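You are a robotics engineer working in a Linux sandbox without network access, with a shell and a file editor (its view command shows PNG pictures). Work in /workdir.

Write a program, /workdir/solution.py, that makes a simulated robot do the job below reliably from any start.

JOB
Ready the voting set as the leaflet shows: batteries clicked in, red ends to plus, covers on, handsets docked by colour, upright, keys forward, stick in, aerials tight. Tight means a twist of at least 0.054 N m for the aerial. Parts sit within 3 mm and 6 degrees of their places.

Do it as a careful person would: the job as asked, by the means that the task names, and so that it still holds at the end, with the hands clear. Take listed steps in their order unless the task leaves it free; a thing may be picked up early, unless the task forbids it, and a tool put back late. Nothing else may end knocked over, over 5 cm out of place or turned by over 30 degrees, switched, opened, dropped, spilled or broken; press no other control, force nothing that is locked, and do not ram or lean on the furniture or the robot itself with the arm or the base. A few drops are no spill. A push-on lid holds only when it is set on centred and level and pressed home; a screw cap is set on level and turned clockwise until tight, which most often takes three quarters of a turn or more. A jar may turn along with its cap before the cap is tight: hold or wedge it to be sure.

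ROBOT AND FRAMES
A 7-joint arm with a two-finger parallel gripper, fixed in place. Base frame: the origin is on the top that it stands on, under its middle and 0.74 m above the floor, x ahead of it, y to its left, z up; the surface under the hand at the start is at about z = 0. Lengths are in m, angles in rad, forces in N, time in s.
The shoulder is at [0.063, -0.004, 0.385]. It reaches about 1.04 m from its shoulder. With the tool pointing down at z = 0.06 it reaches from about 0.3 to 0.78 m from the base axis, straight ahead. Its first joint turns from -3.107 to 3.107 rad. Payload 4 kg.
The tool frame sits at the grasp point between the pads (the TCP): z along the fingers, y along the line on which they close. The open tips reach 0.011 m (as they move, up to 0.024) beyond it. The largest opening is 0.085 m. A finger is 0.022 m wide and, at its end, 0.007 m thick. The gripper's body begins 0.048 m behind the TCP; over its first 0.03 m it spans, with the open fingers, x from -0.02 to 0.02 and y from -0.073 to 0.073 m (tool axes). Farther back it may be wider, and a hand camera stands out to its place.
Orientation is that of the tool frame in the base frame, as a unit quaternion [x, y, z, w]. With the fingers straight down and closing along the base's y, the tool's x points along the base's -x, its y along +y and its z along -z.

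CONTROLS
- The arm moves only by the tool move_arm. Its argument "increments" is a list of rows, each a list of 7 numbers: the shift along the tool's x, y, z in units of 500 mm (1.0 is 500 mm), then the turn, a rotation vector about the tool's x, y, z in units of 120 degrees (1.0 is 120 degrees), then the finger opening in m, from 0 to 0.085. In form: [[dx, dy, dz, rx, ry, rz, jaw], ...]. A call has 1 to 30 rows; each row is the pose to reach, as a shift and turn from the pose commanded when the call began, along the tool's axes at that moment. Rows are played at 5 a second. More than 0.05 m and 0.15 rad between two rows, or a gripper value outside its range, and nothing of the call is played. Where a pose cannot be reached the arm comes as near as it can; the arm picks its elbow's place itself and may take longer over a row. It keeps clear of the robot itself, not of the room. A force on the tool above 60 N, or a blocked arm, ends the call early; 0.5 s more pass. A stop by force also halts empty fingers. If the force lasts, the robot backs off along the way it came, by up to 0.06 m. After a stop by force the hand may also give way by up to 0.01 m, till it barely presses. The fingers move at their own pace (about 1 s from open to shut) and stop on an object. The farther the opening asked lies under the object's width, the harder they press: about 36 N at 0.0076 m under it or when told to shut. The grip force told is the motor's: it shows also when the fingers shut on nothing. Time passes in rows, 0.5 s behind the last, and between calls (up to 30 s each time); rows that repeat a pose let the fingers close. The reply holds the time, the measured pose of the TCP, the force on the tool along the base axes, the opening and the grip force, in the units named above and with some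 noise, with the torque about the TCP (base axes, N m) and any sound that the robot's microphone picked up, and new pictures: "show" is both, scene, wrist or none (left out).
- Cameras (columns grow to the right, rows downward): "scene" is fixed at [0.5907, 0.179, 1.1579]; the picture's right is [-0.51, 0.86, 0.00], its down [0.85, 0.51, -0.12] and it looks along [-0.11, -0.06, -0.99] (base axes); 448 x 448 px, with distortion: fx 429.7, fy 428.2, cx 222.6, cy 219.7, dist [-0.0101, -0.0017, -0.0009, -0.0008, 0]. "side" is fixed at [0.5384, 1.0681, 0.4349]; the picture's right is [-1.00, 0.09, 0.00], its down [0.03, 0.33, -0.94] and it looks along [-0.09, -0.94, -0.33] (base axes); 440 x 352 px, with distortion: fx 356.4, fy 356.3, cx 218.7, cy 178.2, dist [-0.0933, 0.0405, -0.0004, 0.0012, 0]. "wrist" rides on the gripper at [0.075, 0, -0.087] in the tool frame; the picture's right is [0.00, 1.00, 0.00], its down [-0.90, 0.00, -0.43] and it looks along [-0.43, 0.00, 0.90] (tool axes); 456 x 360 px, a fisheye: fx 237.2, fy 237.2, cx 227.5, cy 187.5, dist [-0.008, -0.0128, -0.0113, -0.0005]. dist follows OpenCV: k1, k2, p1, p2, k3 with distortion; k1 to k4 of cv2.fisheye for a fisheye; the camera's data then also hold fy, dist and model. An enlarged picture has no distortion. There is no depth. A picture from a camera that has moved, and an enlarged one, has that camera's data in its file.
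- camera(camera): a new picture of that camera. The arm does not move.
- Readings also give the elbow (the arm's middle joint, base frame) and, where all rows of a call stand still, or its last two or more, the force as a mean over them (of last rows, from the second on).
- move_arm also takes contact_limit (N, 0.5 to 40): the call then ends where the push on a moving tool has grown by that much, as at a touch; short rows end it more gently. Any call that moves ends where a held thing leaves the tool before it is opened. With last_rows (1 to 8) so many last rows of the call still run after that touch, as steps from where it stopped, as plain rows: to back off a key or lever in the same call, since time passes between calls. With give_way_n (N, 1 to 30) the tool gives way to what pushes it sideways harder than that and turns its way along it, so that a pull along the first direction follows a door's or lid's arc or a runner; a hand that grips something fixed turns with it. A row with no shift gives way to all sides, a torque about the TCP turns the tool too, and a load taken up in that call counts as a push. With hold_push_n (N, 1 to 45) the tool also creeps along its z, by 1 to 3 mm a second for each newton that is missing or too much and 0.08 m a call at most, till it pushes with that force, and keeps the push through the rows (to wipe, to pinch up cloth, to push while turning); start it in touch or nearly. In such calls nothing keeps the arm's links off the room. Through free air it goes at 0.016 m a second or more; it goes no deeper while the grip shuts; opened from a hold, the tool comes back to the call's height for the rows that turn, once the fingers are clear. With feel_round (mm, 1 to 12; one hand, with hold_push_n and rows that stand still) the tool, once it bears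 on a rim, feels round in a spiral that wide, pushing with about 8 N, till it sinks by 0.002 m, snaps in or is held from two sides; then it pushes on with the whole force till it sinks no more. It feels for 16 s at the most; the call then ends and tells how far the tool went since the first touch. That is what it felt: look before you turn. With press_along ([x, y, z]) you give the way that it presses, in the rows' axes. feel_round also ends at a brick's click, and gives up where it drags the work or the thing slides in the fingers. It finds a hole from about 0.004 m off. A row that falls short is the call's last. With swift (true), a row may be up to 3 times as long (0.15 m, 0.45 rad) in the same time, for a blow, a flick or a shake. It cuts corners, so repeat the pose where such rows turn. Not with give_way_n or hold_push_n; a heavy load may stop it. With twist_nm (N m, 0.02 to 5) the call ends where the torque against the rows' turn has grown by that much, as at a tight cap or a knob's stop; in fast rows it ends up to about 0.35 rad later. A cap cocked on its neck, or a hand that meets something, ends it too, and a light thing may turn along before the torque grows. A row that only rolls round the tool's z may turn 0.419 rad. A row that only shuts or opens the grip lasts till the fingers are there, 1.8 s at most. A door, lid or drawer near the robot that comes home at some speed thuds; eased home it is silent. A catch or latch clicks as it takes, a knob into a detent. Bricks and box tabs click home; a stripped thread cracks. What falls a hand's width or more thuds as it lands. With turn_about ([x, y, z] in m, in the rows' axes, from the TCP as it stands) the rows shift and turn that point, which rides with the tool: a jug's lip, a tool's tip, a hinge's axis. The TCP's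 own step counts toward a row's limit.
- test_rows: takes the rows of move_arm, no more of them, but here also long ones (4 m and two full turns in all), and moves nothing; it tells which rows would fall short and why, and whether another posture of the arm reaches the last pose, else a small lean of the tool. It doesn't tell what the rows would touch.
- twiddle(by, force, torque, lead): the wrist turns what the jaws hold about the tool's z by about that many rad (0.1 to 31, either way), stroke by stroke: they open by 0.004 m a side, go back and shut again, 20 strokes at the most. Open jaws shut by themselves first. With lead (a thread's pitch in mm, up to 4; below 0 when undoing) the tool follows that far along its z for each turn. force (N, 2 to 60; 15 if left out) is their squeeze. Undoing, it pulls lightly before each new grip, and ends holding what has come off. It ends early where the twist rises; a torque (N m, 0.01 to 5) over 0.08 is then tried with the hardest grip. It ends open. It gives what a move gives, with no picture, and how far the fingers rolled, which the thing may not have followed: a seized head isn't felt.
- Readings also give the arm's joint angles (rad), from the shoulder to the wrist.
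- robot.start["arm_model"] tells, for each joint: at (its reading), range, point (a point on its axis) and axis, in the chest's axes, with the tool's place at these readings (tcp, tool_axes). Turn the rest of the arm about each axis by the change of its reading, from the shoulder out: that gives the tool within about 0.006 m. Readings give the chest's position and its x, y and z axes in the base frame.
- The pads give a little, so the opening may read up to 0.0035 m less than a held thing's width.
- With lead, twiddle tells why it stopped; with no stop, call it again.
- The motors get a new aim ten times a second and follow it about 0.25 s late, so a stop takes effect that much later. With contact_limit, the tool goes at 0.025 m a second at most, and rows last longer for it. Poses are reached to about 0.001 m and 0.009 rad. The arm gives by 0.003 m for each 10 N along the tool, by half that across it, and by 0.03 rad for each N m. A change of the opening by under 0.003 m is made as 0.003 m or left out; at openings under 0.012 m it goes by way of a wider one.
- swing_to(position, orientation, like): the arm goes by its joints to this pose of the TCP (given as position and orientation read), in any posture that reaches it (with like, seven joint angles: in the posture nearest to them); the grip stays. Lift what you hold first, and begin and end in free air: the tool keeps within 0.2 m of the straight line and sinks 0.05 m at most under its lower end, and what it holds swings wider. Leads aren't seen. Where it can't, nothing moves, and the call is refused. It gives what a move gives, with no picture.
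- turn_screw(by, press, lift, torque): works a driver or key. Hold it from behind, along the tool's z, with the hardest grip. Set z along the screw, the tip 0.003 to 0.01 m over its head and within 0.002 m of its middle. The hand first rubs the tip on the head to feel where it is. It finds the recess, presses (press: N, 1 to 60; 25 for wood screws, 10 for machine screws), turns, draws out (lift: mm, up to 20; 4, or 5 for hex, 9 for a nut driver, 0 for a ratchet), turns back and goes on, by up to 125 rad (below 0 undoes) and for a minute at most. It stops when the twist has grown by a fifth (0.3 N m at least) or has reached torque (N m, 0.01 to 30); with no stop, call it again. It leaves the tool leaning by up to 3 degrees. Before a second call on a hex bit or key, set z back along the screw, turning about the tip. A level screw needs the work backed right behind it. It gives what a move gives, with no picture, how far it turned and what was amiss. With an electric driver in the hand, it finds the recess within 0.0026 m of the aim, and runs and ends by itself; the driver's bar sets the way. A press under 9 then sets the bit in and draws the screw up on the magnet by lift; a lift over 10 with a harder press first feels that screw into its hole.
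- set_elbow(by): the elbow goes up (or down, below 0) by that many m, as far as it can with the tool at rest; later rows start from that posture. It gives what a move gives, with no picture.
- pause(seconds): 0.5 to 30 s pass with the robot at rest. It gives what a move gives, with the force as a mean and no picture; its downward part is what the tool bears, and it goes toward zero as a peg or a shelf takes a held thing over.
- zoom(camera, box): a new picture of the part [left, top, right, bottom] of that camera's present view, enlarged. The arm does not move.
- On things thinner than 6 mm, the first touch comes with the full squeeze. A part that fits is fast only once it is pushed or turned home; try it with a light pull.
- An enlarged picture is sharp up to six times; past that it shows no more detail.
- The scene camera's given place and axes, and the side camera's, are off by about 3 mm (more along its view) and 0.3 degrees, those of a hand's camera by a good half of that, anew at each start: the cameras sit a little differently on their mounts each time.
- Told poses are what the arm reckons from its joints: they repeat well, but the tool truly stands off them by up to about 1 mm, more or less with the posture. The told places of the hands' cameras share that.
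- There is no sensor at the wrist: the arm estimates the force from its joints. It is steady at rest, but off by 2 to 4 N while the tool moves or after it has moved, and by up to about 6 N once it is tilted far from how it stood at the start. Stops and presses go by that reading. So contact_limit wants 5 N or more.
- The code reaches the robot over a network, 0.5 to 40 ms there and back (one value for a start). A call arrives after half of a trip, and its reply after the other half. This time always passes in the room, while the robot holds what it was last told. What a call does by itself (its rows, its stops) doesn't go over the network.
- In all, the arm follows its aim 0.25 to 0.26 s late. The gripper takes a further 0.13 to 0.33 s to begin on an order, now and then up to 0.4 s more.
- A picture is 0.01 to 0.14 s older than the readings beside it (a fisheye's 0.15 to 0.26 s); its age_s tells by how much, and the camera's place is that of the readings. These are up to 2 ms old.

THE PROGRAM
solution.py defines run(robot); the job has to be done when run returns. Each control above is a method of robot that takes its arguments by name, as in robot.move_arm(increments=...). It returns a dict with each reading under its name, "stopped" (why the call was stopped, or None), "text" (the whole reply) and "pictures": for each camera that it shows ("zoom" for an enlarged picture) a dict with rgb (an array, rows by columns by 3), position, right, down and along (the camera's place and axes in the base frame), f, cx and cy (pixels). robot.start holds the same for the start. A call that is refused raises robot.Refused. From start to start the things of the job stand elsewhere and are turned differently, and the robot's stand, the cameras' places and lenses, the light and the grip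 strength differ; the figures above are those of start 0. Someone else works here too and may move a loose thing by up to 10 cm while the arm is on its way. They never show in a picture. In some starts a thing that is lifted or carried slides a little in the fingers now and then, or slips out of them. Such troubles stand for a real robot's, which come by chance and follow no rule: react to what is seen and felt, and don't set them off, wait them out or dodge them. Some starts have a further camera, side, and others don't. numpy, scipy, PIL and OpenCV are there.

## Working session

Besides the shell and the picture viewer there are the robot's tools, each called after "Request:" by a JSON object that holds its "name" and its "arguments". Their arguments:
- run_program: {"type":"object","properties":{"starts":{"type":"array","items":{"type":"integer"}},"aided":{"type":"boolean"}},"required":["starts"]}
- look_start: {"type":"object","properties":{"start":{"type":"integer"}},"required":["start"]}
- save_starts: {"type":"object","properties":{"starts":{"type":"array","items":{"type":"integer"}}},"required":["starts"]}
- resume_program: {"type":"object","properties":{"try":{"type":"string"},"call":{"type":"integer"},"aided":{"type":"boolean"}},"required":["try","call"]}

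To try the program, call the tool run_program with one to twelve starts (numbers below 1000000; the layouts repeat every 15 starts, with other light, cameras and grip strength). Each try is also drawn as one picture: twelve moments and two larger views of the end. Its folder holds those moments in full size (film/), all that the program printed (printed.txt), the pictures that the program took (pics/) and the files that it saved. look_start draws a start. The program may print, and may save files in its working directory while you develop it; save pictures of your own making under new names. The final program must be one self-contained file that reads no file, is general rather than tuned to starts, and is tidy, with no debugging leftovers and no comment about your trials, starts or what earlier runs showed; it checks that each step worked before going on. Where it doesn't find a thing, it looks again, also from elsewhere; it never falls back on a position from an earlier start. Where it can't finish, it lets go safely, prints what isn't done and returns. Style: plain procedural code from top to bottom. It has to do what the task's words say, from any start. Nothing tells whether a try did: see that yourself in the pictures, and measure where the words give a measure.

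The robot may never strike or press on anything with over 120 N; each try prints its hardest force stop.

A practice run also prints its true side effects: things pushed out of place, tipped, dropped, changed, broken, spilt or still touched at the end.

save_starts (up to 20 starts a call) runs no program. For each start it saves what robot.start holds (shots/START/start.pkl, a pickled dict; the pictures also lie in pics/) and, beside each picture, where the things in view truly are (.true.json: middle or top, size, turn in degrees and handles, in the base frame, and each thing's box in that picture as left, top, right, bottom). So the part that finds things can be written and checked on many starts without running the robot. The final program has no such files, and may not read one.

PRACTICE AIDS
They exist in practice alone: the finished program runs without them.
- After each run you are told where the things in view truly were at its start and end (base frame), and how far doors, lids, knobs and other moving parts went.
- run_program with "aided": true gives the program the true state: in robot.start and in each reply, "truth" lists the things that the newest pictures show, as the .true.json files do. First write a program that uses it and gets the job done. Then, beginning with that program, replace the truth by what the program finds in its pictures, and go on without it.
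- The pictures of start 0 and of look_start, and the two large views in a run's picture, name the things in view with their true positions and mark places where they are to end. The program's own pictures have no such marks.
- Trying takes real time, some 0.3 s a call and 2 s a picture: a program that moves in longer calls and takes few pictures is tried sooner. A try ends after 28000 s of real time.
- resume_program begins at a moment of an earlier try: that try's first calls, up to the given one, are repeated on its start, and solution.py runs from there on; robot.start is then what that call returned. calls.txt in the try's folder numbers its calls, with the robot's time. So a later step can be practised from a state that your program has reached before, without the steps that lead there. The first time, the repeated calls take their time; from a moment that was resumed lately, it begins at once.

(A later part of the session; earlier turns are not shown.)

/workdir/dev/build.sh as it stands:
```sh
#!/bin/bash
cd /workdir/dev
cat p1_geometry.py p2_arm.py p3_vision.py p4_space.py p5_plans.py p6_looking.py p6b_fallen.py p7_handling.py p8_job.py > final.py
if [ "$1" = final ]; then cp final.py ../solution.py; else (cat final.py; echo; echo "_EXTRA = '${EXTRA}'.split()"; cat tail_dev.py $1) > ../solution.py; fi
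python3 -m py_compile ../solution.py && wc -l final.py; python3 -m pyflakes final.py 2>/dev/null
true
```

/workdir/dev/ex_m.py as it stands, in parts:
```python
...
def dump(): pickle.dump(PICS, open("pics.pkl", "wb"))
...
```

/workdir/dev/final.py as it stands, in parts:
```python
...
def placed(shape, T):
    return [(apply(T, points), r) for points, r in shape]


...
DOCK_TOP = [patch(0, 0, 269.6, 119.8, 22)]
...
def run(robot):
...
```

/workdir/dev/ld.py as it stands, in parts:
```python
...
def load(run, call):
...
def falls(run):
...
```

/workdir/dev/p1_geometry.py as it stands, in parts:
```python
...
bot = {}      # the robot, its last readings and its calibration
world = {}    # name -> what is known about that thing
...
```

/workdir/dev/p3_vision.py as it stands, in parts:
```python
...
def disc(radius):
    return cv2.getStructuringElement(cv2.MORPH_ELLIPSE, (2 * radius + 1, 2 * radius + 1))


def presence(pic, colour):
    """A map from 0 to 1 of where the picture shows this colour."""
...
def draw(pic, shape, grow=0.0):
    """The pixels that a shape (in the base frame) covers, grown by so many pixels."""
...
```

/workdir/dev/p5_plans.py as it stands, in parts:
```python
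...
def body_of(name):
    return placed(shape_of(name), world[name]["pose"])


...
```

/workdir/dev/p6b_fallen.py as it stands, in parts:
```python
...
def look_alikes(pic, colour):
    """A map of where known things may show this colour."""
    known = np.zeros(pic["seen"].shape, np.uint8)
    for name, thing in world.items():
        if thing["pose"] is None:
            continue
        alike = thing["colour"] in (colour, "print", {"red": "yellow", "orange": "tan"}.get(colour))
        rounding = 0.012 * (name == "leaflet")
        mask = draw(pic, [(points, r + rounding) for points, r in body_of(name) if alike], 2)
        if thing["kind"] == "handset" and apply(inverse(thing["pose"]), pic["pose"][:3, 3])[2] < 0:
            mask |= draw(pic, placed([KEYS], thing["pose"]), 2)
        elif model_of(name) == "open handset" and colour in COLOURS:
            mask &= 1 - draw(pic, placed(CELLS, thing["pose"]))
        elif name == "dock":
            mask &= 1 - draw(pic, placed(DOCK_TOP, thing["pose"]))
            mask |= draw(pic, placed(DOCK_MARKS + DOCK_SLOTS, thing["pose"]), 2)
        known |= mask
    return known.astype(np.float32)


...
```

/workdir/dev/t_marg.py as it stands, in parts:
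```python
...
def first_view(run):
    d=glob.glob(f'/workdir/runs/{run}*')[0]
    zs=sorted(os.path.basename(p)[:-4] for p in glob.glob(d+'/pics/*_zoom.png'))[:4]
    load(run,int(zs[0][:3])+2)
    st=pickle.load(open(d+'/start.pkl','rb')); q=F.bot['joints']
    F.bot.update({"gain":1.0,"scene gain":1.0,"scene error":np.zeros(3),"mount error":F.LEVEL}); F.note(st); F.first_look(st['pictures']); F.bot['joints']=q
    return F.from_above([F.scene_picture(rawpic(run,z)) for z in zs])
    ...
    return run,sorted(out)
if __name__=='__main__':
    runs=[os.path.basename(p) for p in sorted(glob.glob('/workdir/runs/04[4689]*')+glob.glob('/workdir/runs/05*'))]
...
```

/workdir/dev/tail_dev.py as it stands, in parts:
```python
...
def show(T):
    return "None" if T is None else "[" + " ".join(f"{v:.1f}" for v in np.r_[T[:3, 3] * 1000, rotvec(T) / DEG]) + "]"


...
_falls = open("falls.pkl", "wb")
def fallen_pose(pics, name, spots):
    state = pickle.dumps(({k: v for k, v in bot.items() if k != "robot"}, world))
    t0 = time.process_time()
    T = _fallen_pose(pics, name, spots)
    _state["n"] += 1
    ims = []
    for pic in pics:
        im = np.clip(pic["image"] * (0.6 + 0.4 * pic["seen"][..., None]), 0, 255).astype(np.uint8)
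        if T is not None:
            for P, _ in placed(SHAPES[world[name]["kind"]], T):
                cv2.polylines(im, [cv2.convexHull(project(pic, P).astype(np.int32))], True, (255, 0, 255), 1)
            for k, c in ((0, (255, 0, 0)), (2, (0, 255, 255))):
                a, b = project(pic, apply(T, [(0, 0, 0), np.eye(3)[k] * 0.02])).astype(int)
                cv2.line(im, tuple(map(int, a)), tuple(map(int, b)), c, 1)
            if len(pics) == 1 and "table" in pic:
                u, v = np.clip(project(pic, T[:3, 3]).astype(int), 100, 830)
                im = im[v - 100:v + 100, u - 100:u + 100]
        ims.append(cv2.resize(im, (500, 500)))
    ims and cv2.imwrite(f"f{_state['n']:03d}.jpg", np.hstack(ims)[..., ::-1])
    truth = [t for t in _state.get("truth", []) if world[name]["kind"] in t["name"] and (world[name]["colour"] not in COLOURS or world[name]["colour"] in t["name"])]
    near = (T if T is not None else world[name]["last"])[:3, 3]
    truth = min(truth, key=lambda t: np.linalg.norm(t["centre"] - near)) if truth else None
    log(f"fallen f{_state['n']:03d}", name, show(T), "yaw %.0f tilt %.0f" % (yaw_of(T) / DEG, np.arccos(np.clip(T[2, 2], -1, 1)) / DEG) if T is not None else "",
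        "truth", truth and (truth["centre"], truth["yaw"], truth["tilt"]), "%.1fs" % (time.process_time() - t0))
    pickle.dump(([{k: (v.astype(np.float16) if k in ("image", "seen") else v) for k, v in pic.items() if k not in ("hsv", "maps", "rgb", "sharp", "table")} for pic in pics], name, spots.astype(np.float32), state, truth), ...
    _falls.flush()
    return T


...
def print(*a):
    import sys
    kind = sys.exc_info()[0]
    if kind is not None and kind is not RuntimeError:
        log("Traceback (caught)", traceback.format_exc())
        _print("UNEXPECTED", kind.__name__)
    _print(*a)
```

```bash
cd /workdir/dev; d=../runs/057_start5021; grep -n "orange cover slipped" $d/log.txt | head -2; awk '/orange cover slipped/{f=1} f' $d/log.txt | head -24 | cut -c1-170; python3 - <<'E'
import cv2, numpy as np
d='../runs/057_start5021/'
a=cv2.imread(d+'f046.jpg'); b=cv2.imread(d+'f048.jpg'); c=cv2.imread(d+'f045.jpg'); e=cv2.imread(d+'f052.jpg')
ims=[cv2.resize(x,(600,600)) for x in (c,a,b,e)]
cv2.imwrite('a.png',np.vstack([np.hstack(ims[:2]),np.hstack(ims[2:])]))
E
df -h /workdir | tail -1; du -sh ../runs
```

```text
242:  666.2 c551    trouble the orange cover slipped out of the fingers
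  666.2 c551    trouble the orange cover slipped out of the fingers
  667.7 c552   survey
  672.9 c559    fallen f046 orange cover None  truth None 1.0s
  672.9 c559    fallen f047 orange cover None  truth None 1.0s
  672.9 c559    overview f048
  679.0 c565    fallen f049 orange cover None  truth None 1.0s
  679.0 c565    fallen f050 orange cover None  truth None 1.0s
  679.0 c565    overview f051
  688.8 c569    fallen f052 orange cover None  truth None 1.0s
  688.8 c569    fallen f053 orange cover None  truth None 0.9s
  688.8 c569    overview f054
  699.8 c572    fallen f055 orange cover None  truth None 0.9s
  699.8 c572    fallen f056 orange cover None  truth None 0.9s
  699.8 c572    overview f057
  715.9 c575    fallen f058 orange cover None  truth None 0.9s
  715.9 c575    fallen f059 orange cover None  truth None 0.9s
  715.9 c575    overview f060
  727.4 c578    fallen f061 orange cover None  truth None 0.1s
  727.4 c578    fallen f062 orange cover None  truth None 0.1s
  727.4 c578    overview f063
  731.7 c581    fallen f064 orange cover None  truth None 1.0s
  731.7 c581    fallen f065 orange cover None  truth None 0.9s
  731.7 c581    overview f066
  737.8 c584    fallen f067 orange cover None  truth None 0.9s
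/dev/vda        252G   39G   43G  49% /
37G	../runs
```

View /workdir/dev/a.png

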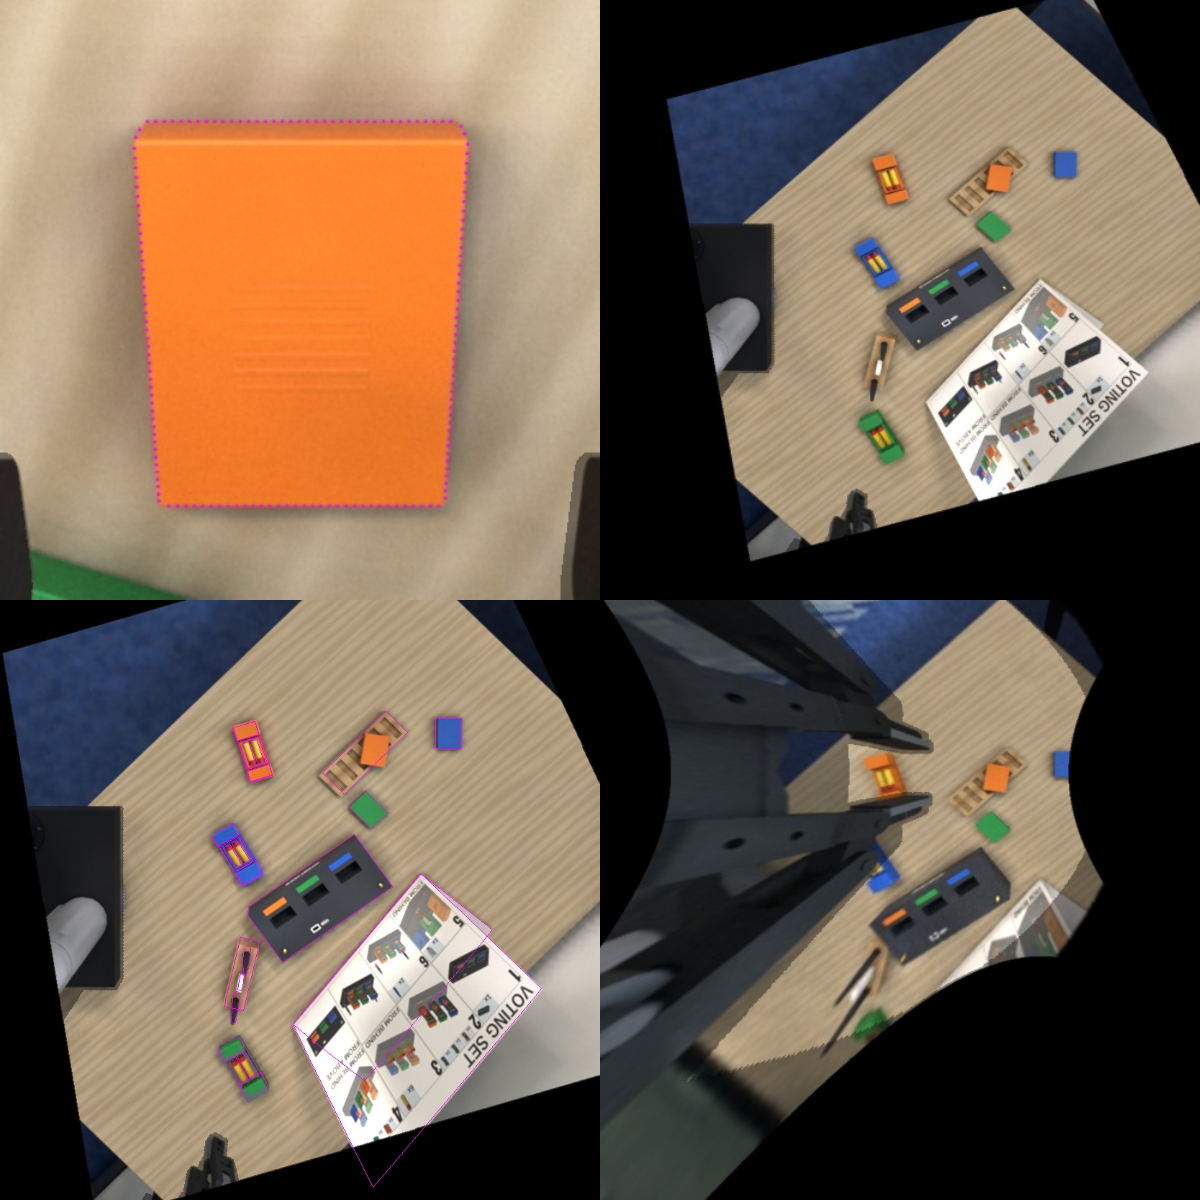

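```bash
cd /workdir/dev; rm -f ../runs/057_start5021/falls.pkl.bak; cat > t_or.py <<'E'
from t_marg import *
def ratio(pic): 
    im=pic['image']+3; return im[...,0]/im[...,1]
def one(run):
    try:
        pic=first_view(run); zs=sorted(os.path.basename(p)[:-4] for p in glob.glob(f'/workdir/runs/{run}/pics/*_zoom.png'))
        g=F.bot['gain']; load(run,int(zs[3][:3])+2)
        out=[]
        for n in ('rack','holder','orange cover','orange handset'):
            if F.world[n]['pose'] is None: out.append([np.nan]*2); continue
            m=(cv2.erode(F.draw(pic,F.body_of(n)),F.disc(3))>0)&(pic['seen']>0)&(F.presence(pic,'orange')>0.3)
            r=ratio(pic)[m]
            out.append(np.percentile(r,[50,99] if n in('rack','holder') else [10,50]) if len(r)>10 else [0,0])
        return np.r_[np.ravel(out),int(run.split('start')[1])]
    except Exception as e: print(run,repr(e)); return np.full(9,np.nan)
if __name__=='__main__':
    runs=[os.path.basename(p) for p in sorted(glob.glob('/workdir/runs/05[017]*'))]
    A=np.array(mp.Pool(2).map(one,runs)); np.set_printoptions(suppress=True,precision=2,linewidth=150)
    print(np.nanpercentile(A[:,:8],[0,10,50,90,100],axis=0)); print(A[-12:])
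E
time python3 t_or.py; grep -n '"rack"\|"holder"\|HOLLOWS' p1_geometry.py p4_space.py p5_plans.py p7_handling.py | cut -c1-190
```

```text
[[0.   0.   0.   0.   1.79 1.82 1.68 1.79]
 [0.   0.   0.   0.   1.85 1.86 1.69 1.85]
 [1.31 1.33 1.29 1.32 1.88 1.9  1.74 1.89]
 [1.32 1.36 1.31 1.35 1.93 1.94 1.78 1.94]
 [1.33 1.38 1.31 1.39 1.96 1.98 1.79 1.95]]
[[   0.      0.      0.      0.      1.87    1.88    1.68    1.79  151.  ]
 [   0.      0.      1.3     1.31    1.84    1.86    1.78    1.91 5000.  ]
 [   0.      0.      0.      0.      1.85    1.86    1.69    1.83 5001.  ]
 [   0.      0.      0.      0.      1.85    1.87    1.75    1.89 5002.  ]
 [   1.31    1.36    1.29    1.3     1.86    1.89    1.77    1.9  5014.  ]
 [   0.      0.      1.31    1.34    1.87    1.88    1.72    1.88 5021.  ]
 [   1.31    1.35    1.29    1.36    1.91    1.94    1.77    1.91 5023.  ]
 [   0.      0.      1.31    1.34    1.86    1.87    1.68    1.85 5034.  ]
 [   1.32    1.37    1.3     1.32    1.91    1.92    1.74    1.89 5038.  ]
 [   0.      0.      1.29    1.33    1.88    1.91    1.73    1.89 5039.  ]
 [   1.29    1.36    1.3     1.36    1.87    1.9     1.76    1.95 5058.  ]
 [    nan     nan    1.3     1.33    1.88    1.9     1.72    1.85 5078.  ]]
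p1_geometry.py:161:    "aerial": (14, 14, 91), "dock": (270, 120, 44), "holder": (140, 40, 22), "rack": (186, 62, 10),
p1_geometry.py:173:    "holder": [box(-70, 70, -20, 20, -11, 11)],
p1_geometry.py:174:    "rack": [box(-93, 93, -31, 31, -5, 5)],
p1_geometry.py:177:PAINT = {"battery": "battery", "stick": "white", "aerial": "dark", "dock": "dark", "holder": "tan", "rack": "tan",
p1_geometry.py:197:HOLLOWS = {"dock": [patch(x, -16.1, 54, 27, -1.5) for x in SLOTS] + [patch(40, 40, 15, 8, 18.5)],
p1_geometry.py:198:           "rack": [patch(x, 0, 17, 54, 0) for x in range(-75, 76, 30)],
p1_geometry.py:199:           "holder": [patch(x, 0, 17, 17, -7) for x in (-50, 50)] + [patch(0, 0, 22, 12, 1)],
real	0m33.424s
user	0m53.312s
sys	0m3.689s
```

```bash
cd /workdir/dev; python3 - <<'E'
s=open('p6b_fallen.py').read()
old='''        elif name == "dock":
            mask &= 1 - draw(pic, placed(DOCK_TOP, thing["pose"]))
'''
new='''        elif thing["colour"] == "tan":
            mask &= 1 - cv2.dilate(np.uint8(pic["image"][..., 0] > 1.55 * pic["image"][..., 1] + 5), disc(2))
        elif name == "dock":
            mask &= 1 - draw(pic, placed(DOCK_TOP, thing["pose"]))
'''
assert old in s
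open('p6b_fallen.py','w').write(s.replace(old,new))
t=open('tail_dev.py').read()
t=t.replace('''    pickle.dump(([{k: (v.astype(np.float16)''','''    _falls.tell() < 2e8 and pickle.dump(([{k: (v.astype(np.float16)''')
open('tail_dev.py','w').write(t)
E
./build.sh; cat > t_f5021.py <<'E'
from ld import *
ims=[]
for k,(pics,name,spots,truth) in enumerate(falls('057_start5021')):
    if name!='orange cover': continue
    T=F.fallen_pose(pics,name,spots); print(k,name,show(T))
    if k>22: break
E
python3 t_f5021.py; sed -n 548,556p ../runs/057_start5021/calls.txt; rm ../runs/057_start5021/falls.pkl
```

```text
2556 final.py
8 orange cover [626.6 328.1 16.2 0.5 1.8 -98.6]
9 orange cover [626.4 327.9 16.6 1.0 2.5 -99.4]
10 orange cover [626.8 327.9 15.8 0.7 0.7 -98.9]
11 orange cover [626.7 328.2 16.1 0.6 1.6 -99.1]
12 orange cover [628.1 327.4 26.9 -6.7 -18.4 -95.7]
13 orange cover [628.1 327.4 26.9 -6.7 -18.4 -95.7]
14 orange cover [618.6 335.5 43.8 -15.9 -54.7 -93.0]
15 orange cover [623.2 329.7 23.5 -6.4 -13.6 -100.6]
16 orange cover [624.6 324.2 23.8 14.4 10.4 -97.5]
17 orange cover [624.6 324.2 23.8 14.4 10.4 -97.5]
18 orange cover [625.7 337.6 15.3 -0.0 -0.0 -7.2]
19 orange cover [625.7 337.6 15.3 -0.0 -0.0 -7.2]
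20 orange cover [621.6 334.2 19.7 -9.6 -0.8 79.2]
21 orange cover [621.6 334.2 19.7 -9.6 -0.8 79.2]
22 orange cover None
23 orange cover None
548 661.1 s move_arm
549 662.4 s move_arm
550 664.7 s move_arm
551 666.2 s pause
552 667.7 s move_arm
553 669.9 s swing_to
554 671.9 s swing_to
555 672.9 s pause
556 672.9 s zoom
```

Request:
{"name": "resume_program", "arguments": {"try": "057_start5021", "call": 552}}

```text
start 5021: the program ran to its end; ended at 1673 s after 638 calls; force stops 0; side effects: none; picture: runs/058_start5021/film.png
truly, at the start (base frame, m): voting dock middle [0.513, 0.014, 0.027], turned -144.0 degrees; blue voting handset middle [0.341, 0.106, 0.012], turned 122.0 degrees; green voting handset middle [0.229, -0.002, 0.012], turned -124.0 degrees; orange voting handset middle [0.391, 0.316, 0.012], turned -71.0 degrees; battery middle [0.467, 0.228, 0.007], turned 37.0 degrees; battery middle [0.482, 0.176, 0.007], turned -102.0 degrees; blue battery cover middle [0.783, 0.361, 0.006], turned 89.0 degrees; battery middle [0.752, 0.174, 0.007], turned 28.0 degrees; battery middle [0.565, 0.459, 0.007], turned 34.0 degrees; green battery cover middle [0.616, 0.195, 0.006], turned -45.0 degrees; battery middle [0.805, 0.15, 0.007], turned 35.0 degrees; battery middle [0.513, 0.349, 0.007], turned 136.0 degrees; orange battery cover middle [0.695, 0.244, 0.006], turned -114.0 degrees; aerial middle [0.364, -0.109, 0.05], turned -103.0 degrees; aerial middle [0.342, -0.206, 0.05], turned -103.0 degrees; receiver stick middle [0.353, -0.158, 0.035], turned -103.0 degrees
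truly, at the end (base frame, m): voting dock middle [0.513, 0.014, 0.027], turned -144.0 degrees; blue voting handset middle [0.569, 0.073, 0.083], turned -55.0 degrees; green voting handset middle [0.504, 0.027, 0.083], turned -54.0 degrees; orange voting handset middle [0.439, -0.019, 0.083], turned -54.0 degrees; battery middle [0.446, -0.014, 0.086], turned -145.0 degrees; battery middle [0.512, 0.032, 0.086], turned -144.0 degrees; blue battery cover middle [0.572, 0.068, 0.086], turned 122.0 degrees; battery middle [0.497, 0.022, 0.086], turned 36.0 degrees; battery middle [0.576, 0.078, 0.086], turned -144.0 degrees; green battery cover middle [0.508, 0.022, 0.086], turned 106.0 degrees; battery middle [0.562, 0.067, 0.086], turned -143.0 degrees; battery middle [0.432, -0.024, 0.086], turned -142.0 degrees; orange battery cover middle [0.442, -0.024, 0.086], turned -64.0 degrees; aerial middle [0.632, 0.048, 0.091], turned -80.0 degrees; aerial middle [0.442, -0.088, 0.091], turned -97.0 degrees; receiver stick middle [0.504, -0.042, 0.058], turned -145.0 degrees
the blue cover: the blue cover slipped out of the fingers
Not done: []
```

```bash
cd /workdir/dev; grep -h "trouble\|Traceback" ../runs/057_start{5023,5014,5034,5002,5038}/log.txt | cut -c1-150; cat p7_handling.py
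```

```text
  262.3 c220    trouble the battery 1 was not between the fingers
  374.2 c303    trouble the battery 3 cannot be brought to its place in this grip
  727.0 c623   trouble the blue cover does not go in
  459.3 c399    trouble the orange cover was not between the fingers
 1044.6 c911    trouble the stick does not show clearly
 1093.7 c940     trouble the stick was not between the fingers
  177.8 c145      trouble the green handset slipped out of the fingers
  569.4 c477   trouble the orange cover did not click on
  691.0 c587    trouble the green cover slipped out of the fingers
  793.8 c669      trouble the blue cover slipped out of the fingers
 1209.6 c1001   trouble the blue handset slipped out of the fingers
  118.4 c86     trouble the battery 2 slipped out of the fingers
  214.7 c172   trouble the battery 2 did not click in
  111.6 c80     trouble the battery 4 does not show clearly
  821.2 c723     trouble the green handset slipped out of the fingers
 1047.6 c901    trouble the blue handset slipped out of the fingers
 1235.0 c1041     trouble the aerial 2 slipped out of the fingers


# ---------------------------------------------------------------- handling

def is_at(goal):
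    length, angle = gap(bot["tool"], goal)
    return length < 0.025 and angle < 0.3


def take(name, planner):
    """Picks a thing up as the planner says, after a look from just above it; returns the plan, if there is one."""
    for looks in range(5):
        plan = planner()
        if plan is None:
            return None
        if looks and is_at(plan["hover"]):
            break
        set_jaw(min(bot["jaw"], plan["opening"]))
        travel(plan["hover"], plan["q"])
        set_jaw(plan["opening"])
        before = world[name]["pose"]
        look_around()
        if not world[name]["odd"]:
            locate(name)
        if looks and np.all(np.less(gap(before, world[name]["pose"]), (0.003, 0.05))):
            plan["tool"] = world[name]["pose"] @ inverse(plan["held"])
            plan["hover"] = plan["tool"] @ shift(z=-0.055)
            break
    else:
        trouble(f"the {name} does not stay where it was seen")
    set_jaw(plan["opening"])
    glide(plan["hover"])
    bot["misses"].append(plan["tool"])
    if not approach(plan["tool"] @ shift(z=0 if world[name]["odd"] else -0.002)):
        lost(name, "could not be reached: the hand met something")
    if bot["stopped"]:
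        nudge(0.001 * Z)
    else:
        settle(plan["tool"], 0.015 * Z)
    held = inverse(bot["tool"]) @ world[name]["pose"]
    set_jaw(plan["width"] - 0.009)
    play([LEVEL])
    if abs(bot["width"] - plan["width"]) > 0.0035:
        set_jaw(plan["opening"])
        glide(plan["hover"])
        lost(name, "was not between the fingers")
    bot["misses"].pop()
    held[1, 3] = 0
    bot.update({"holds": name, "held": held, "held width": bot["width"]})
    world[name].update(odd=False, home=False)
    start = bot["tool"]
    for v in plan["way"]:
        glide(moved(start, v), stride=0.015)
    return plan


def present_grasp():
    return dict(held=bot["held"], width=bot["held width"], q=bot["joints"], cost=0)


def line_up(goals, target=None):
    """Carries what is held over the handiest of its goals, measures it and the target there; returns that goal."""
    name = bot["holds"]
    skip = family(name) + (family(target) if target in names("handset") else [])
    for looks in range(5):
        plan = best_pair([present_grasp()], goals(), obstacles(skip))
        if plan is None:
            trouble(f"the {name} cannot be brought to its place in this grip")
        hover = moved(plan["goal"] @ inverse(bot["held"]), RISE * Z)
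        if looks and is_at(hover):
            return plan["goal"]
        travel(hover, plan["goal_q"])
        world[name]["unsure"] = not regard()
        look_around()
        if target:
            locate(target, plan["goal"][:3, 3])
    trouble(f"the place for the {name} does not stay where it was seen")


def press(level, force, step=0.001):
    """Pushes the tool down to a height, a force or a click, yielding sideways; returns the height reached."""
    start, base, snaps, sent = bot["tool"], bot["force"], bot["snaps"], np.zeros(3)
    for _ in range(40):
        load = bot["force"] - base
        if bot["tool"][2, 3] < level + 0.0005 or load[2] >= force:
            break
        clicked = bot["snaps"] > snaps
        down = min(step, max(0.001, bot["tool"][2, 3] - level))
        v = np.r_[np.round(load[:2] / 4) * MM, -down]
        sent += v
        if nudge(v) or clicked:
            break
    reached = bot["tool"][2, 3]
    strained = bot["tool"][:3, 3] - start[:3, 3] - sent
    if strained[2] > 0.003:
        nudge(0.8 * strained, stride=0.01)
    return reached


def foot():
    """The middle of the held thing's underside, in the tool frame."""
    name = bot["holds"]
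    return apply(inverse(bot["tool"]), (*world[name]["pose"][:2, 3], extent(name)[0]))


def lower_to(goal, above):
    """Brings the held thing exactly over a pose; returns the tool's height for that pose."""
    tool = goal @ inverse(bot["held"])
    if bot["tool"][2, 3] > tool[2, 3] + above + 0.01:
        glide(moved(tool, (bot["tool"][2, 3] - tool[2, 3]) * Z))
        if not approach(moved(tool, (above + 0.002) * Z)):
            trouble(f"the {bot['holds']} met something on its way down")
    settle(moved(tool, above * Z), foot())
    return tool[2, 3]


def feel_in(goal, depth, width=0.0, force=3.5):
    """Lowers the held thing into an opening, feeling round that wide if it lands on the rim; tells whether it is in."""
    level = lower_to(goal, depth + 0.002)
    if press(level, force) > level + 0.45 * depth and width:
        play([LEVEL] * 5, hold_push_n=4, feel_round=width, press_along=(-bot["tool"][2, :3]).tolist())
        press(level, force - 2)
    if bot["tool"][2, 3] < level + 0.45 * depth:
        return True
    nudge(0.03 * Z, stride=0.01)
    return False


def enter(goals, depth, force=3.5):
    """Sets the held thing into its opening in the dock, measuring afresh while it does not go in; returns its pose."""
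    for wider in (0, 1.5, 3):
        goal = line_up(goals, "dock")
        lower_to(goal, 0.02)
        locate("dock", goal[:3, 3])
        goal = min(goals(), key=lambda option: gap(option[0], goal)[1])[0]
        if feel_in(goal, depth, 3 + wider, force):
            return goal
    trouble(f"the {bot['holds']} does not go in")


def tuck_in(goal, ahead):
    """Lowers the held thing into a recess front end first, slides it against the end wall and levels it.

    The light handset is pushed along a little by that; returns how far.
    """
    length, _, thickness = HALF[world[bot["holds"]]["kind"]]
    edge = goal[:3, 3] + length * ahead - thickness * Z
    tilted = shift(*edge) @ turn(np.cross(Z, ahead), 7 * DEG) @ shift(*-edge) @ goal
    if not feel_in(moved(tilted, -0.0025 * ahead), 0.0035):
        trouble(f"the {bot['holds']} does not go in")
    glide(moved(tilted, 0.002 * ahead) @ inverse(bot["held"]), stride=0.001)
    glide(moved(goal, 0.0045 * ahead) @ inverse(bot["held"]), stride=0.001)
    return shift(*(world[bot["holds"]]["pose"] - goal)[:2, 3] - 0.0007 * ahead[:2])


def let_go(play_room=0.008):
    name, bot["holds"] = bot["holds"], None
    set_jaw(bot["width"] + 2 * play_room)
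    return name


def set_down(goal):
    """Sets what is held down on the table and lifts the hand clear."""
    name = bot["holds"]

    def if_free():
        free = room(goal, thing_balls(world[name]["kind"]), obstacles(family(name)))[0]
        return [(goal, 0)] if free > 0.008 else []

    line_up(if_free)
    tool = goal @ inverse(bot["held"])
    glide(moved(tool, (bot["tool"][2, 3] - tool[2, 3]) * Z))
    if not glide(moved(tool, 0.005 * Z), stride=0.005, contact_limit=8):
        settle(moved(tool, 0.003 * Z), foot())
        press(tool[2, 3] - 0.016, 3)
    astray = abs(bot["tool"][2, 3] - tool[2, 3]) > 0.004
    let_go()
    put(name, pose(goal[:3, :3], (*world[name]["pose"][:2, 3], goal[2, 3])))
    back_off()
    if astray:
        bot["bumps"].append((goal, HALF[world[name]["kind"]]))
    if astray or world[name]["unsure"]:
        lost(name, "did not come to rest as planned")


def drag_out(name):
    """Draws a thing that cannot be gripped into the open, with the closed finger tips pressed on it."""
    plan = plan_drag(name, obstacles(family(name)))
    if plan:
        (hover, near, *_), q, v = plan
        world[name]["drawn from"].append(world[name]["pose"][:3, 3])
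        set_jaw(0)
        travel(hover, q)
        if approach(near):
            press(near[2, 3] - 0.02, 6, 0.002)
            nudge(v, stride=0.005, contact_limit=20)
            nudge(-RISE * near[:3, 2], stride=0.015)


def move_aside(name, rests=None, depth=2, next_grip=None):
    """Takes a thing to a free and handy place: in several steps if it has to be tipped, after moving what blocks it."""
    T, kind = world[name]["pose"], world[name]["kind"]
    rests = rests or [attitude(T)]

    def fitting():
        return [grasp for grasp in grasps(name) if can_rest(kind, grasp["held"], rests)]

    def planner(without=()):
        return plan_aside(name, open_grasps(name, fitting(), obstacles(family(name) + list(without))), rests, next_grip)

    plan = take(name, planner)
    if plan:
        set_down(plan["goal"])
        return
    grips = [grasp["held"] for grasp in fitting() if can_rest(kind, grasp["held"], [attitude(T)])]
    if depth and grips and not any(np.allclose(how[2], attitude(T)[2]) for how in rests):
        move_aside(name, next_grip=grips[0])
        move_aside(name, rests, depth=0)
        return
    halfway = [how for how in RESTS[kind] if abs(how[2] @ rests[0][2]) + abs(how[2] @ attitude(T)[2]) < 0.5]
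    if depth > 1 and halfway and not grips:
        move_aside(name, halfway, depth=1)
        move_aside(name, rests, depth=1)
        return
    loose = [other for other, thing in world.items() if thing["kind"] in RESTS and other != name
             and thing["pose"] is not None and gap(thing["pose"], T)[0] < 0.16
             and (not thing["home"] or thing["kind"] == "handset" and world[name]["balked"] > 2)]
    loose.sort(key=lambda other: gap(world[other]["pose"], T)[0])
    groups = [[other] for other in loose] + [loose[:k] for k in range(2, len(loose) + 1)] if depth else []
    for group in groups:
        if planner([member for other in group for member in family(other)]):
            for other in group:
                move_aside(other, depth=0)
            move_aside(name, rests, 0, next_grip)
            return
    world[name]["balked"] += 1
    for group in [[]] + groups if world[name]["balked"] > 1 else ():
        if plan_drag(name, obstacles([member for other in group + [name] for member in family(other)])):
            for other in group:
                move_aside(other, depth=0)
            drag_out(name)
            break
    if world[name]["balked"] % 3 == 0:
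        world[name]["blanks"].append(T)
    lost(name, "lies where the hand cannot get at it")


def take_for(name, suits, goals, handset):
    """Picks a thing up in a grip that suits one of its goals; tells whether there is such a grip."""
    def planner():
        options = open_grasps(name, [grasp for grasp in grasps(name) if suits(grasp)], obstacles(family(name)))
        return best_pair(options, goals(), obstacles(family(name) + family(handset)))

    return take(name, planner) is not None


def fetch(name, how, suits, goals, handset=None):
    """Picks a thing up for one of its goals; sets it down handily first, and then its handset, if no grip suits."""
    if not take_for(name, suits, goals, handset):
        move_aside(name, [how])
        if not take_for(name, suits, goals, handset):
            if handset:
                move_aside(handset, [LEVEL])
            trouble(f"the {name} cannot be brought to its place")


def press_home(point, travel_left):
    """Presses on a point with the closed finger tips, to a click or as hard as a fit needs; returns their height."""
    tool = hand_down(point + tip_reach(0) * Z, yaw_of(bot["tool"]))
    glide(moved(bot["tool"], max(0, tool[2, 3] + 0.012 - bot["tool"][2, 3]) * Z))
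    set_jaw(0)
    glide(moved(tool, 0.008 * Z))
    settle(moved(tool, 0.003 * Z), tip_reach(0) * Z)
    reached = press(tool[2, 3] - travel_left - 0.004, 47, 0.003)
    nudge((tool[2, 3] + 0.045 - bot["tool"][2, 3]) * Z)
    return reached - tip_reach(0)


def back_off():
    """Draws the hand up, or back along the fingers, whichever way is clearer."""
    balls, boxes = load_balls(), obstacles(family(bot["holds"]))
    if min(room(bot["tool"], balls, boxes)[0], height(bot["tool"], balls)[0]) < 0.02:
        ways = [0.06 * Z, -0.06 * bot["tool"][:3, 2]]
        free = [room([moved(bot["tool"], v * k) for k in (0.3, 0.6, 1)], balls, boxes) for v in ways]
        nudge(ways[np.argmax(np.sum(free, 1))], stride=0.012)


def free_hand():
    """Sets down whatever the hand still holds."""
    back_off()
    if bot["holds"]:
        name = bot["holds"]
        plan = plan_aside(name, [present_grasp()], RESTS[world[name]["kind"]])
        if plan is None:
            trouble(f"there is no place to set the {name} down")
        set_down(plan["goal"])
```

```bash
cd /workdir/dev; awk '$1>1020 && $1<1160' ../runs/057_start5014/log.txt | cut -c1-160 | grep -v "low way\|followed"; echo; awk '$1>675 && $1<730' ../runs/057_start5023/log.txt | cut -c1-160 | grep -v "low way\|followed"
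```

```text
 1024.9 c894      regard f064 stick d [-1.0 -0.5 -2.0 0.1 -0.6 0.1] share 0.86 at [548.6 -270.1 81.0 -0.0 -0.6 -30.0]
 1024.9 c895      -> [550.0 -270.0 23.0 0.0 0.0 -30.0]
 1031.5 c900     press 0.0311 3
 1034.4 c904      -> 0.0470
 1034.4 c904     let_go
 1035.5 c905      -> stick
 1037.1 c906   take stick fn
 1044.6 c910    moved stick [-1.9 -23.5 -0.0 0.0 -0.0 16.6]
 1044.6 c911    trouble the stick does not show clearly
 1044.6 c911    locate f065 stick d [1.9 1.8 -0.1 178.0 -26.8 -0.0] share 0.26 at [539.4 -288.4 22.9 173.7 -47.4 -0.0]
 1044.6 c911   survey
 1052.0 c918    fallen f066 stick [538.8 -290.6 8.1 84.8 -7.6 -40.8] yaw -33 tilt 83 truth None 0.9s
 1052.0 c918    overview f067
 1052.0 c918    examine stick
 1069.6 c926     fallen f068 stick [538.2 -291.7 7.3 92.1 -8.0 -39.9] yaw -31 tilt 90 truth None 3.3s
 1069.6 c926   move_aside stick
 1069.6 c926    take stick fn
 1093.7 c940     trouble the stick was not between the fingers
 1093.7 c940   survey
 1101.1 c947    fallen f069 stick [535.5 -287.9 8.1 83.7 -10.5 -41.5] yaw -35 tilt 82 truth None 0.8s
 1101.1 c947    overview f070
 1101.1 c947    examine stick
 1122.0 c955     fallen f071 stick [534.3 -289.2 6.9 91.7 -12.1 -37.2] yaw -31 tilt 90 truth None 1.4s
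 1122.0 c955   take stick fn
 1132.2 c962    locate f072 stick d [-0.3 0.1 0.4 -0.0 0.2 -0.0] share 0.76 at [533.9 -289.9 4.8 87.5 -24.8 -24.8]
 1145.9 c971    -> {pitch=-0.785 offset=0.000 width=0.019 opening=0.035 cost=2.124 total=2.637}
 1145.9 c971   line_up fn dock
 1158.6 c977    regard f073 stick d [-0.7 1.1 -0.3 0.7 -0.2 -0.1] share 0.86 at [613.6 -141.5 123.7 0.6 0.6 134.1]
 1158.6 c979    locate f074 dock d [0.0 0.4 -0.0 0.0 0.0 0.1] share 0.99 at [670.2 -141.0 22.0 -0.0 -0.0 134.3]
 1158.6 c979    -> [613.6 -140.3 63.5 -0.0 -0.0 134.3]

  678.8 c580      regard f043 blue cover d [0.5 -0.2 0.2 0.2 -0.1 -0.1] share 1.00 at [450.9 409.1 66.2 0.2 -0.1 -29.9]
  678.8 c581      -> [450.0 410.0 5.5 0.0 0.0 -30.0]
  686.2 c587     press 0.0063 3
  689.7 c592      -> 0.0220
  689.7 c592     let_go
  691.2 c593      -> blue cover
  693.0 c594   take blue cover fn
  699.9 c599    locate f044 blue cover d [0.5 0.5 0.0 0.0 -0.0 0.2] share 1.00 at [449.1 410.7 5.5 -0.0 -0.0 -30.2]
  711.1 c608    -> {pitch=0.000 offset=0.000 width=0.050 opening=0.066 cost=0.005 total=0.556}
  711.1 c608   line_up fn blue handset
  717.2 c612    regard f045 blue cover d [1.0 0.1 0.0 0.1 0.1 0.0] share 1.00 at [316.0 114.6 84.5 -0.1 0.2 -133.6]
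  717.2 c614    top lead nan
  717.2 c614    locate f046 blue handset d [1.5 0.7 0.1 0.0 0.0 0.6] share 0.98 at [318.5 115.5 11.6 0.0 -0.0 -132.8]
  717.2 c614    -> [316.5 113.3 25.1 0.0 -0.0 -132.8]
  717.2 c614   feel_in [315.4 112.1 29.1 -8.1 -3.5 -132.6] 0.0035
  723.5 c619    press 0.0472 3.5000
  725.6 c622     -> 0.0508
  727.0 c623    -> False
  727.0 c623   trouble the blue cover does not go in
  727.0 c623   set_down [570.0 170.0 5.5 -0.0 -0.0 -150.0]
  727.0 c623    line_up fn
```

```bash
cd /workdir/dev; awk 'length>120{print FILENAME": "FNR": "length}' final.py; python3 -m pyflakes final.py 2>&1 | head; python3 - <<'E'
import ast,re,collections
src=open('final.py').read(); t=ast.parse(src)
names=[n.name for n in t.body if isinstance(n,ast.FunctionDef)]+[x.id for n in t.body if isinstance(n,ast.Assign) for tg in n.targets for x in ast.walk(tg) if isinstance(x,ast.Name)]
use=collections.Counter(x.id for x in ast.walk(t) if isinstance(x,ast.Name) and isinstance(x.ctx,ast.Load))
print('unused',[n for n in names if not use[n]]); print('dups',[n for n,c in collections.Counter(names).items() if c>1])
for f in ast.walk(t):
    if isinstance(f,ast.FunctionDef):
        st={x.id for x in ast.walk(f) if isinstance(x,ast.Name) and isinstance(x.ctx,ast.Store)}|{a.arg for a in f.args.args}
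        ld={x.id for x in ast.walk(f) if isinstance(x,ast.Name) and isinstance(x.ctx,ast.Load)}
        if st-ld-{'_'}: print(f.name,st-ld)
print(re.findall(r'^.*(?:open\(|pickle|truth|print\().*$',src,re.M))
E
head -30 final.py; cat build.sh
```

```text
python3.13: No module named pyflakes
unused ['run']
dups []
['            print(f"{left[0][0]}: {why}")', '        print(f"clearing the hand: {why}")', '    print("Not done: " + "; ".join(dict.fromkeys(left)) if left else "The voting set is ready.")']
"""Readies the voting set: batteries, covers, handsets, receiver stick, aerials.

Poses are 4 x 4 matrices in the base frame; lengths are in m, angles in rad.
"""
import itertools

import cv2
import numpy as np
from scipy.spatial import ConvexHull
from scipy.spatial.transform import Rotation

MM = 0.001
DEG = np.pi / 180
X, Y, Z = np.eye(3)
COLOURS = ("orange", "green", "blue")

bot = {}      # the robot, its last readings and its calibration
world = {}    # name -> what is known about that thing


# ---------------------------------------------------------------- poses

def unit(v):
    return np.asarray(v, float) / (np.linalg.norm(v) + 1e-12)


def pose(R=None, p=(0, 0, 0)):
    T = np.eye(4)
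    if R is not None:
        T[:3, :3] = R
#!/bin/bash
cd /workdir/dev
cat p1_geometry.py p2_arm.py p3_vision.py p4_space.py p5_plans.py p6_looking.py p6b_fallen.py p7_handling.py p8_job.py > final.py
if [ "$1" = final ]; then cp final.py ../solution.py; else (cat final.py; echo; echo "_EXTRA = '${EXTRA}'.split()"; cat tail_dev.py $1) > ../solution.py; fi
python3 -m py_compile ../solution.py && wc -l final.py; python3 -m pyflakes final.py 2>/dev/null
true
```

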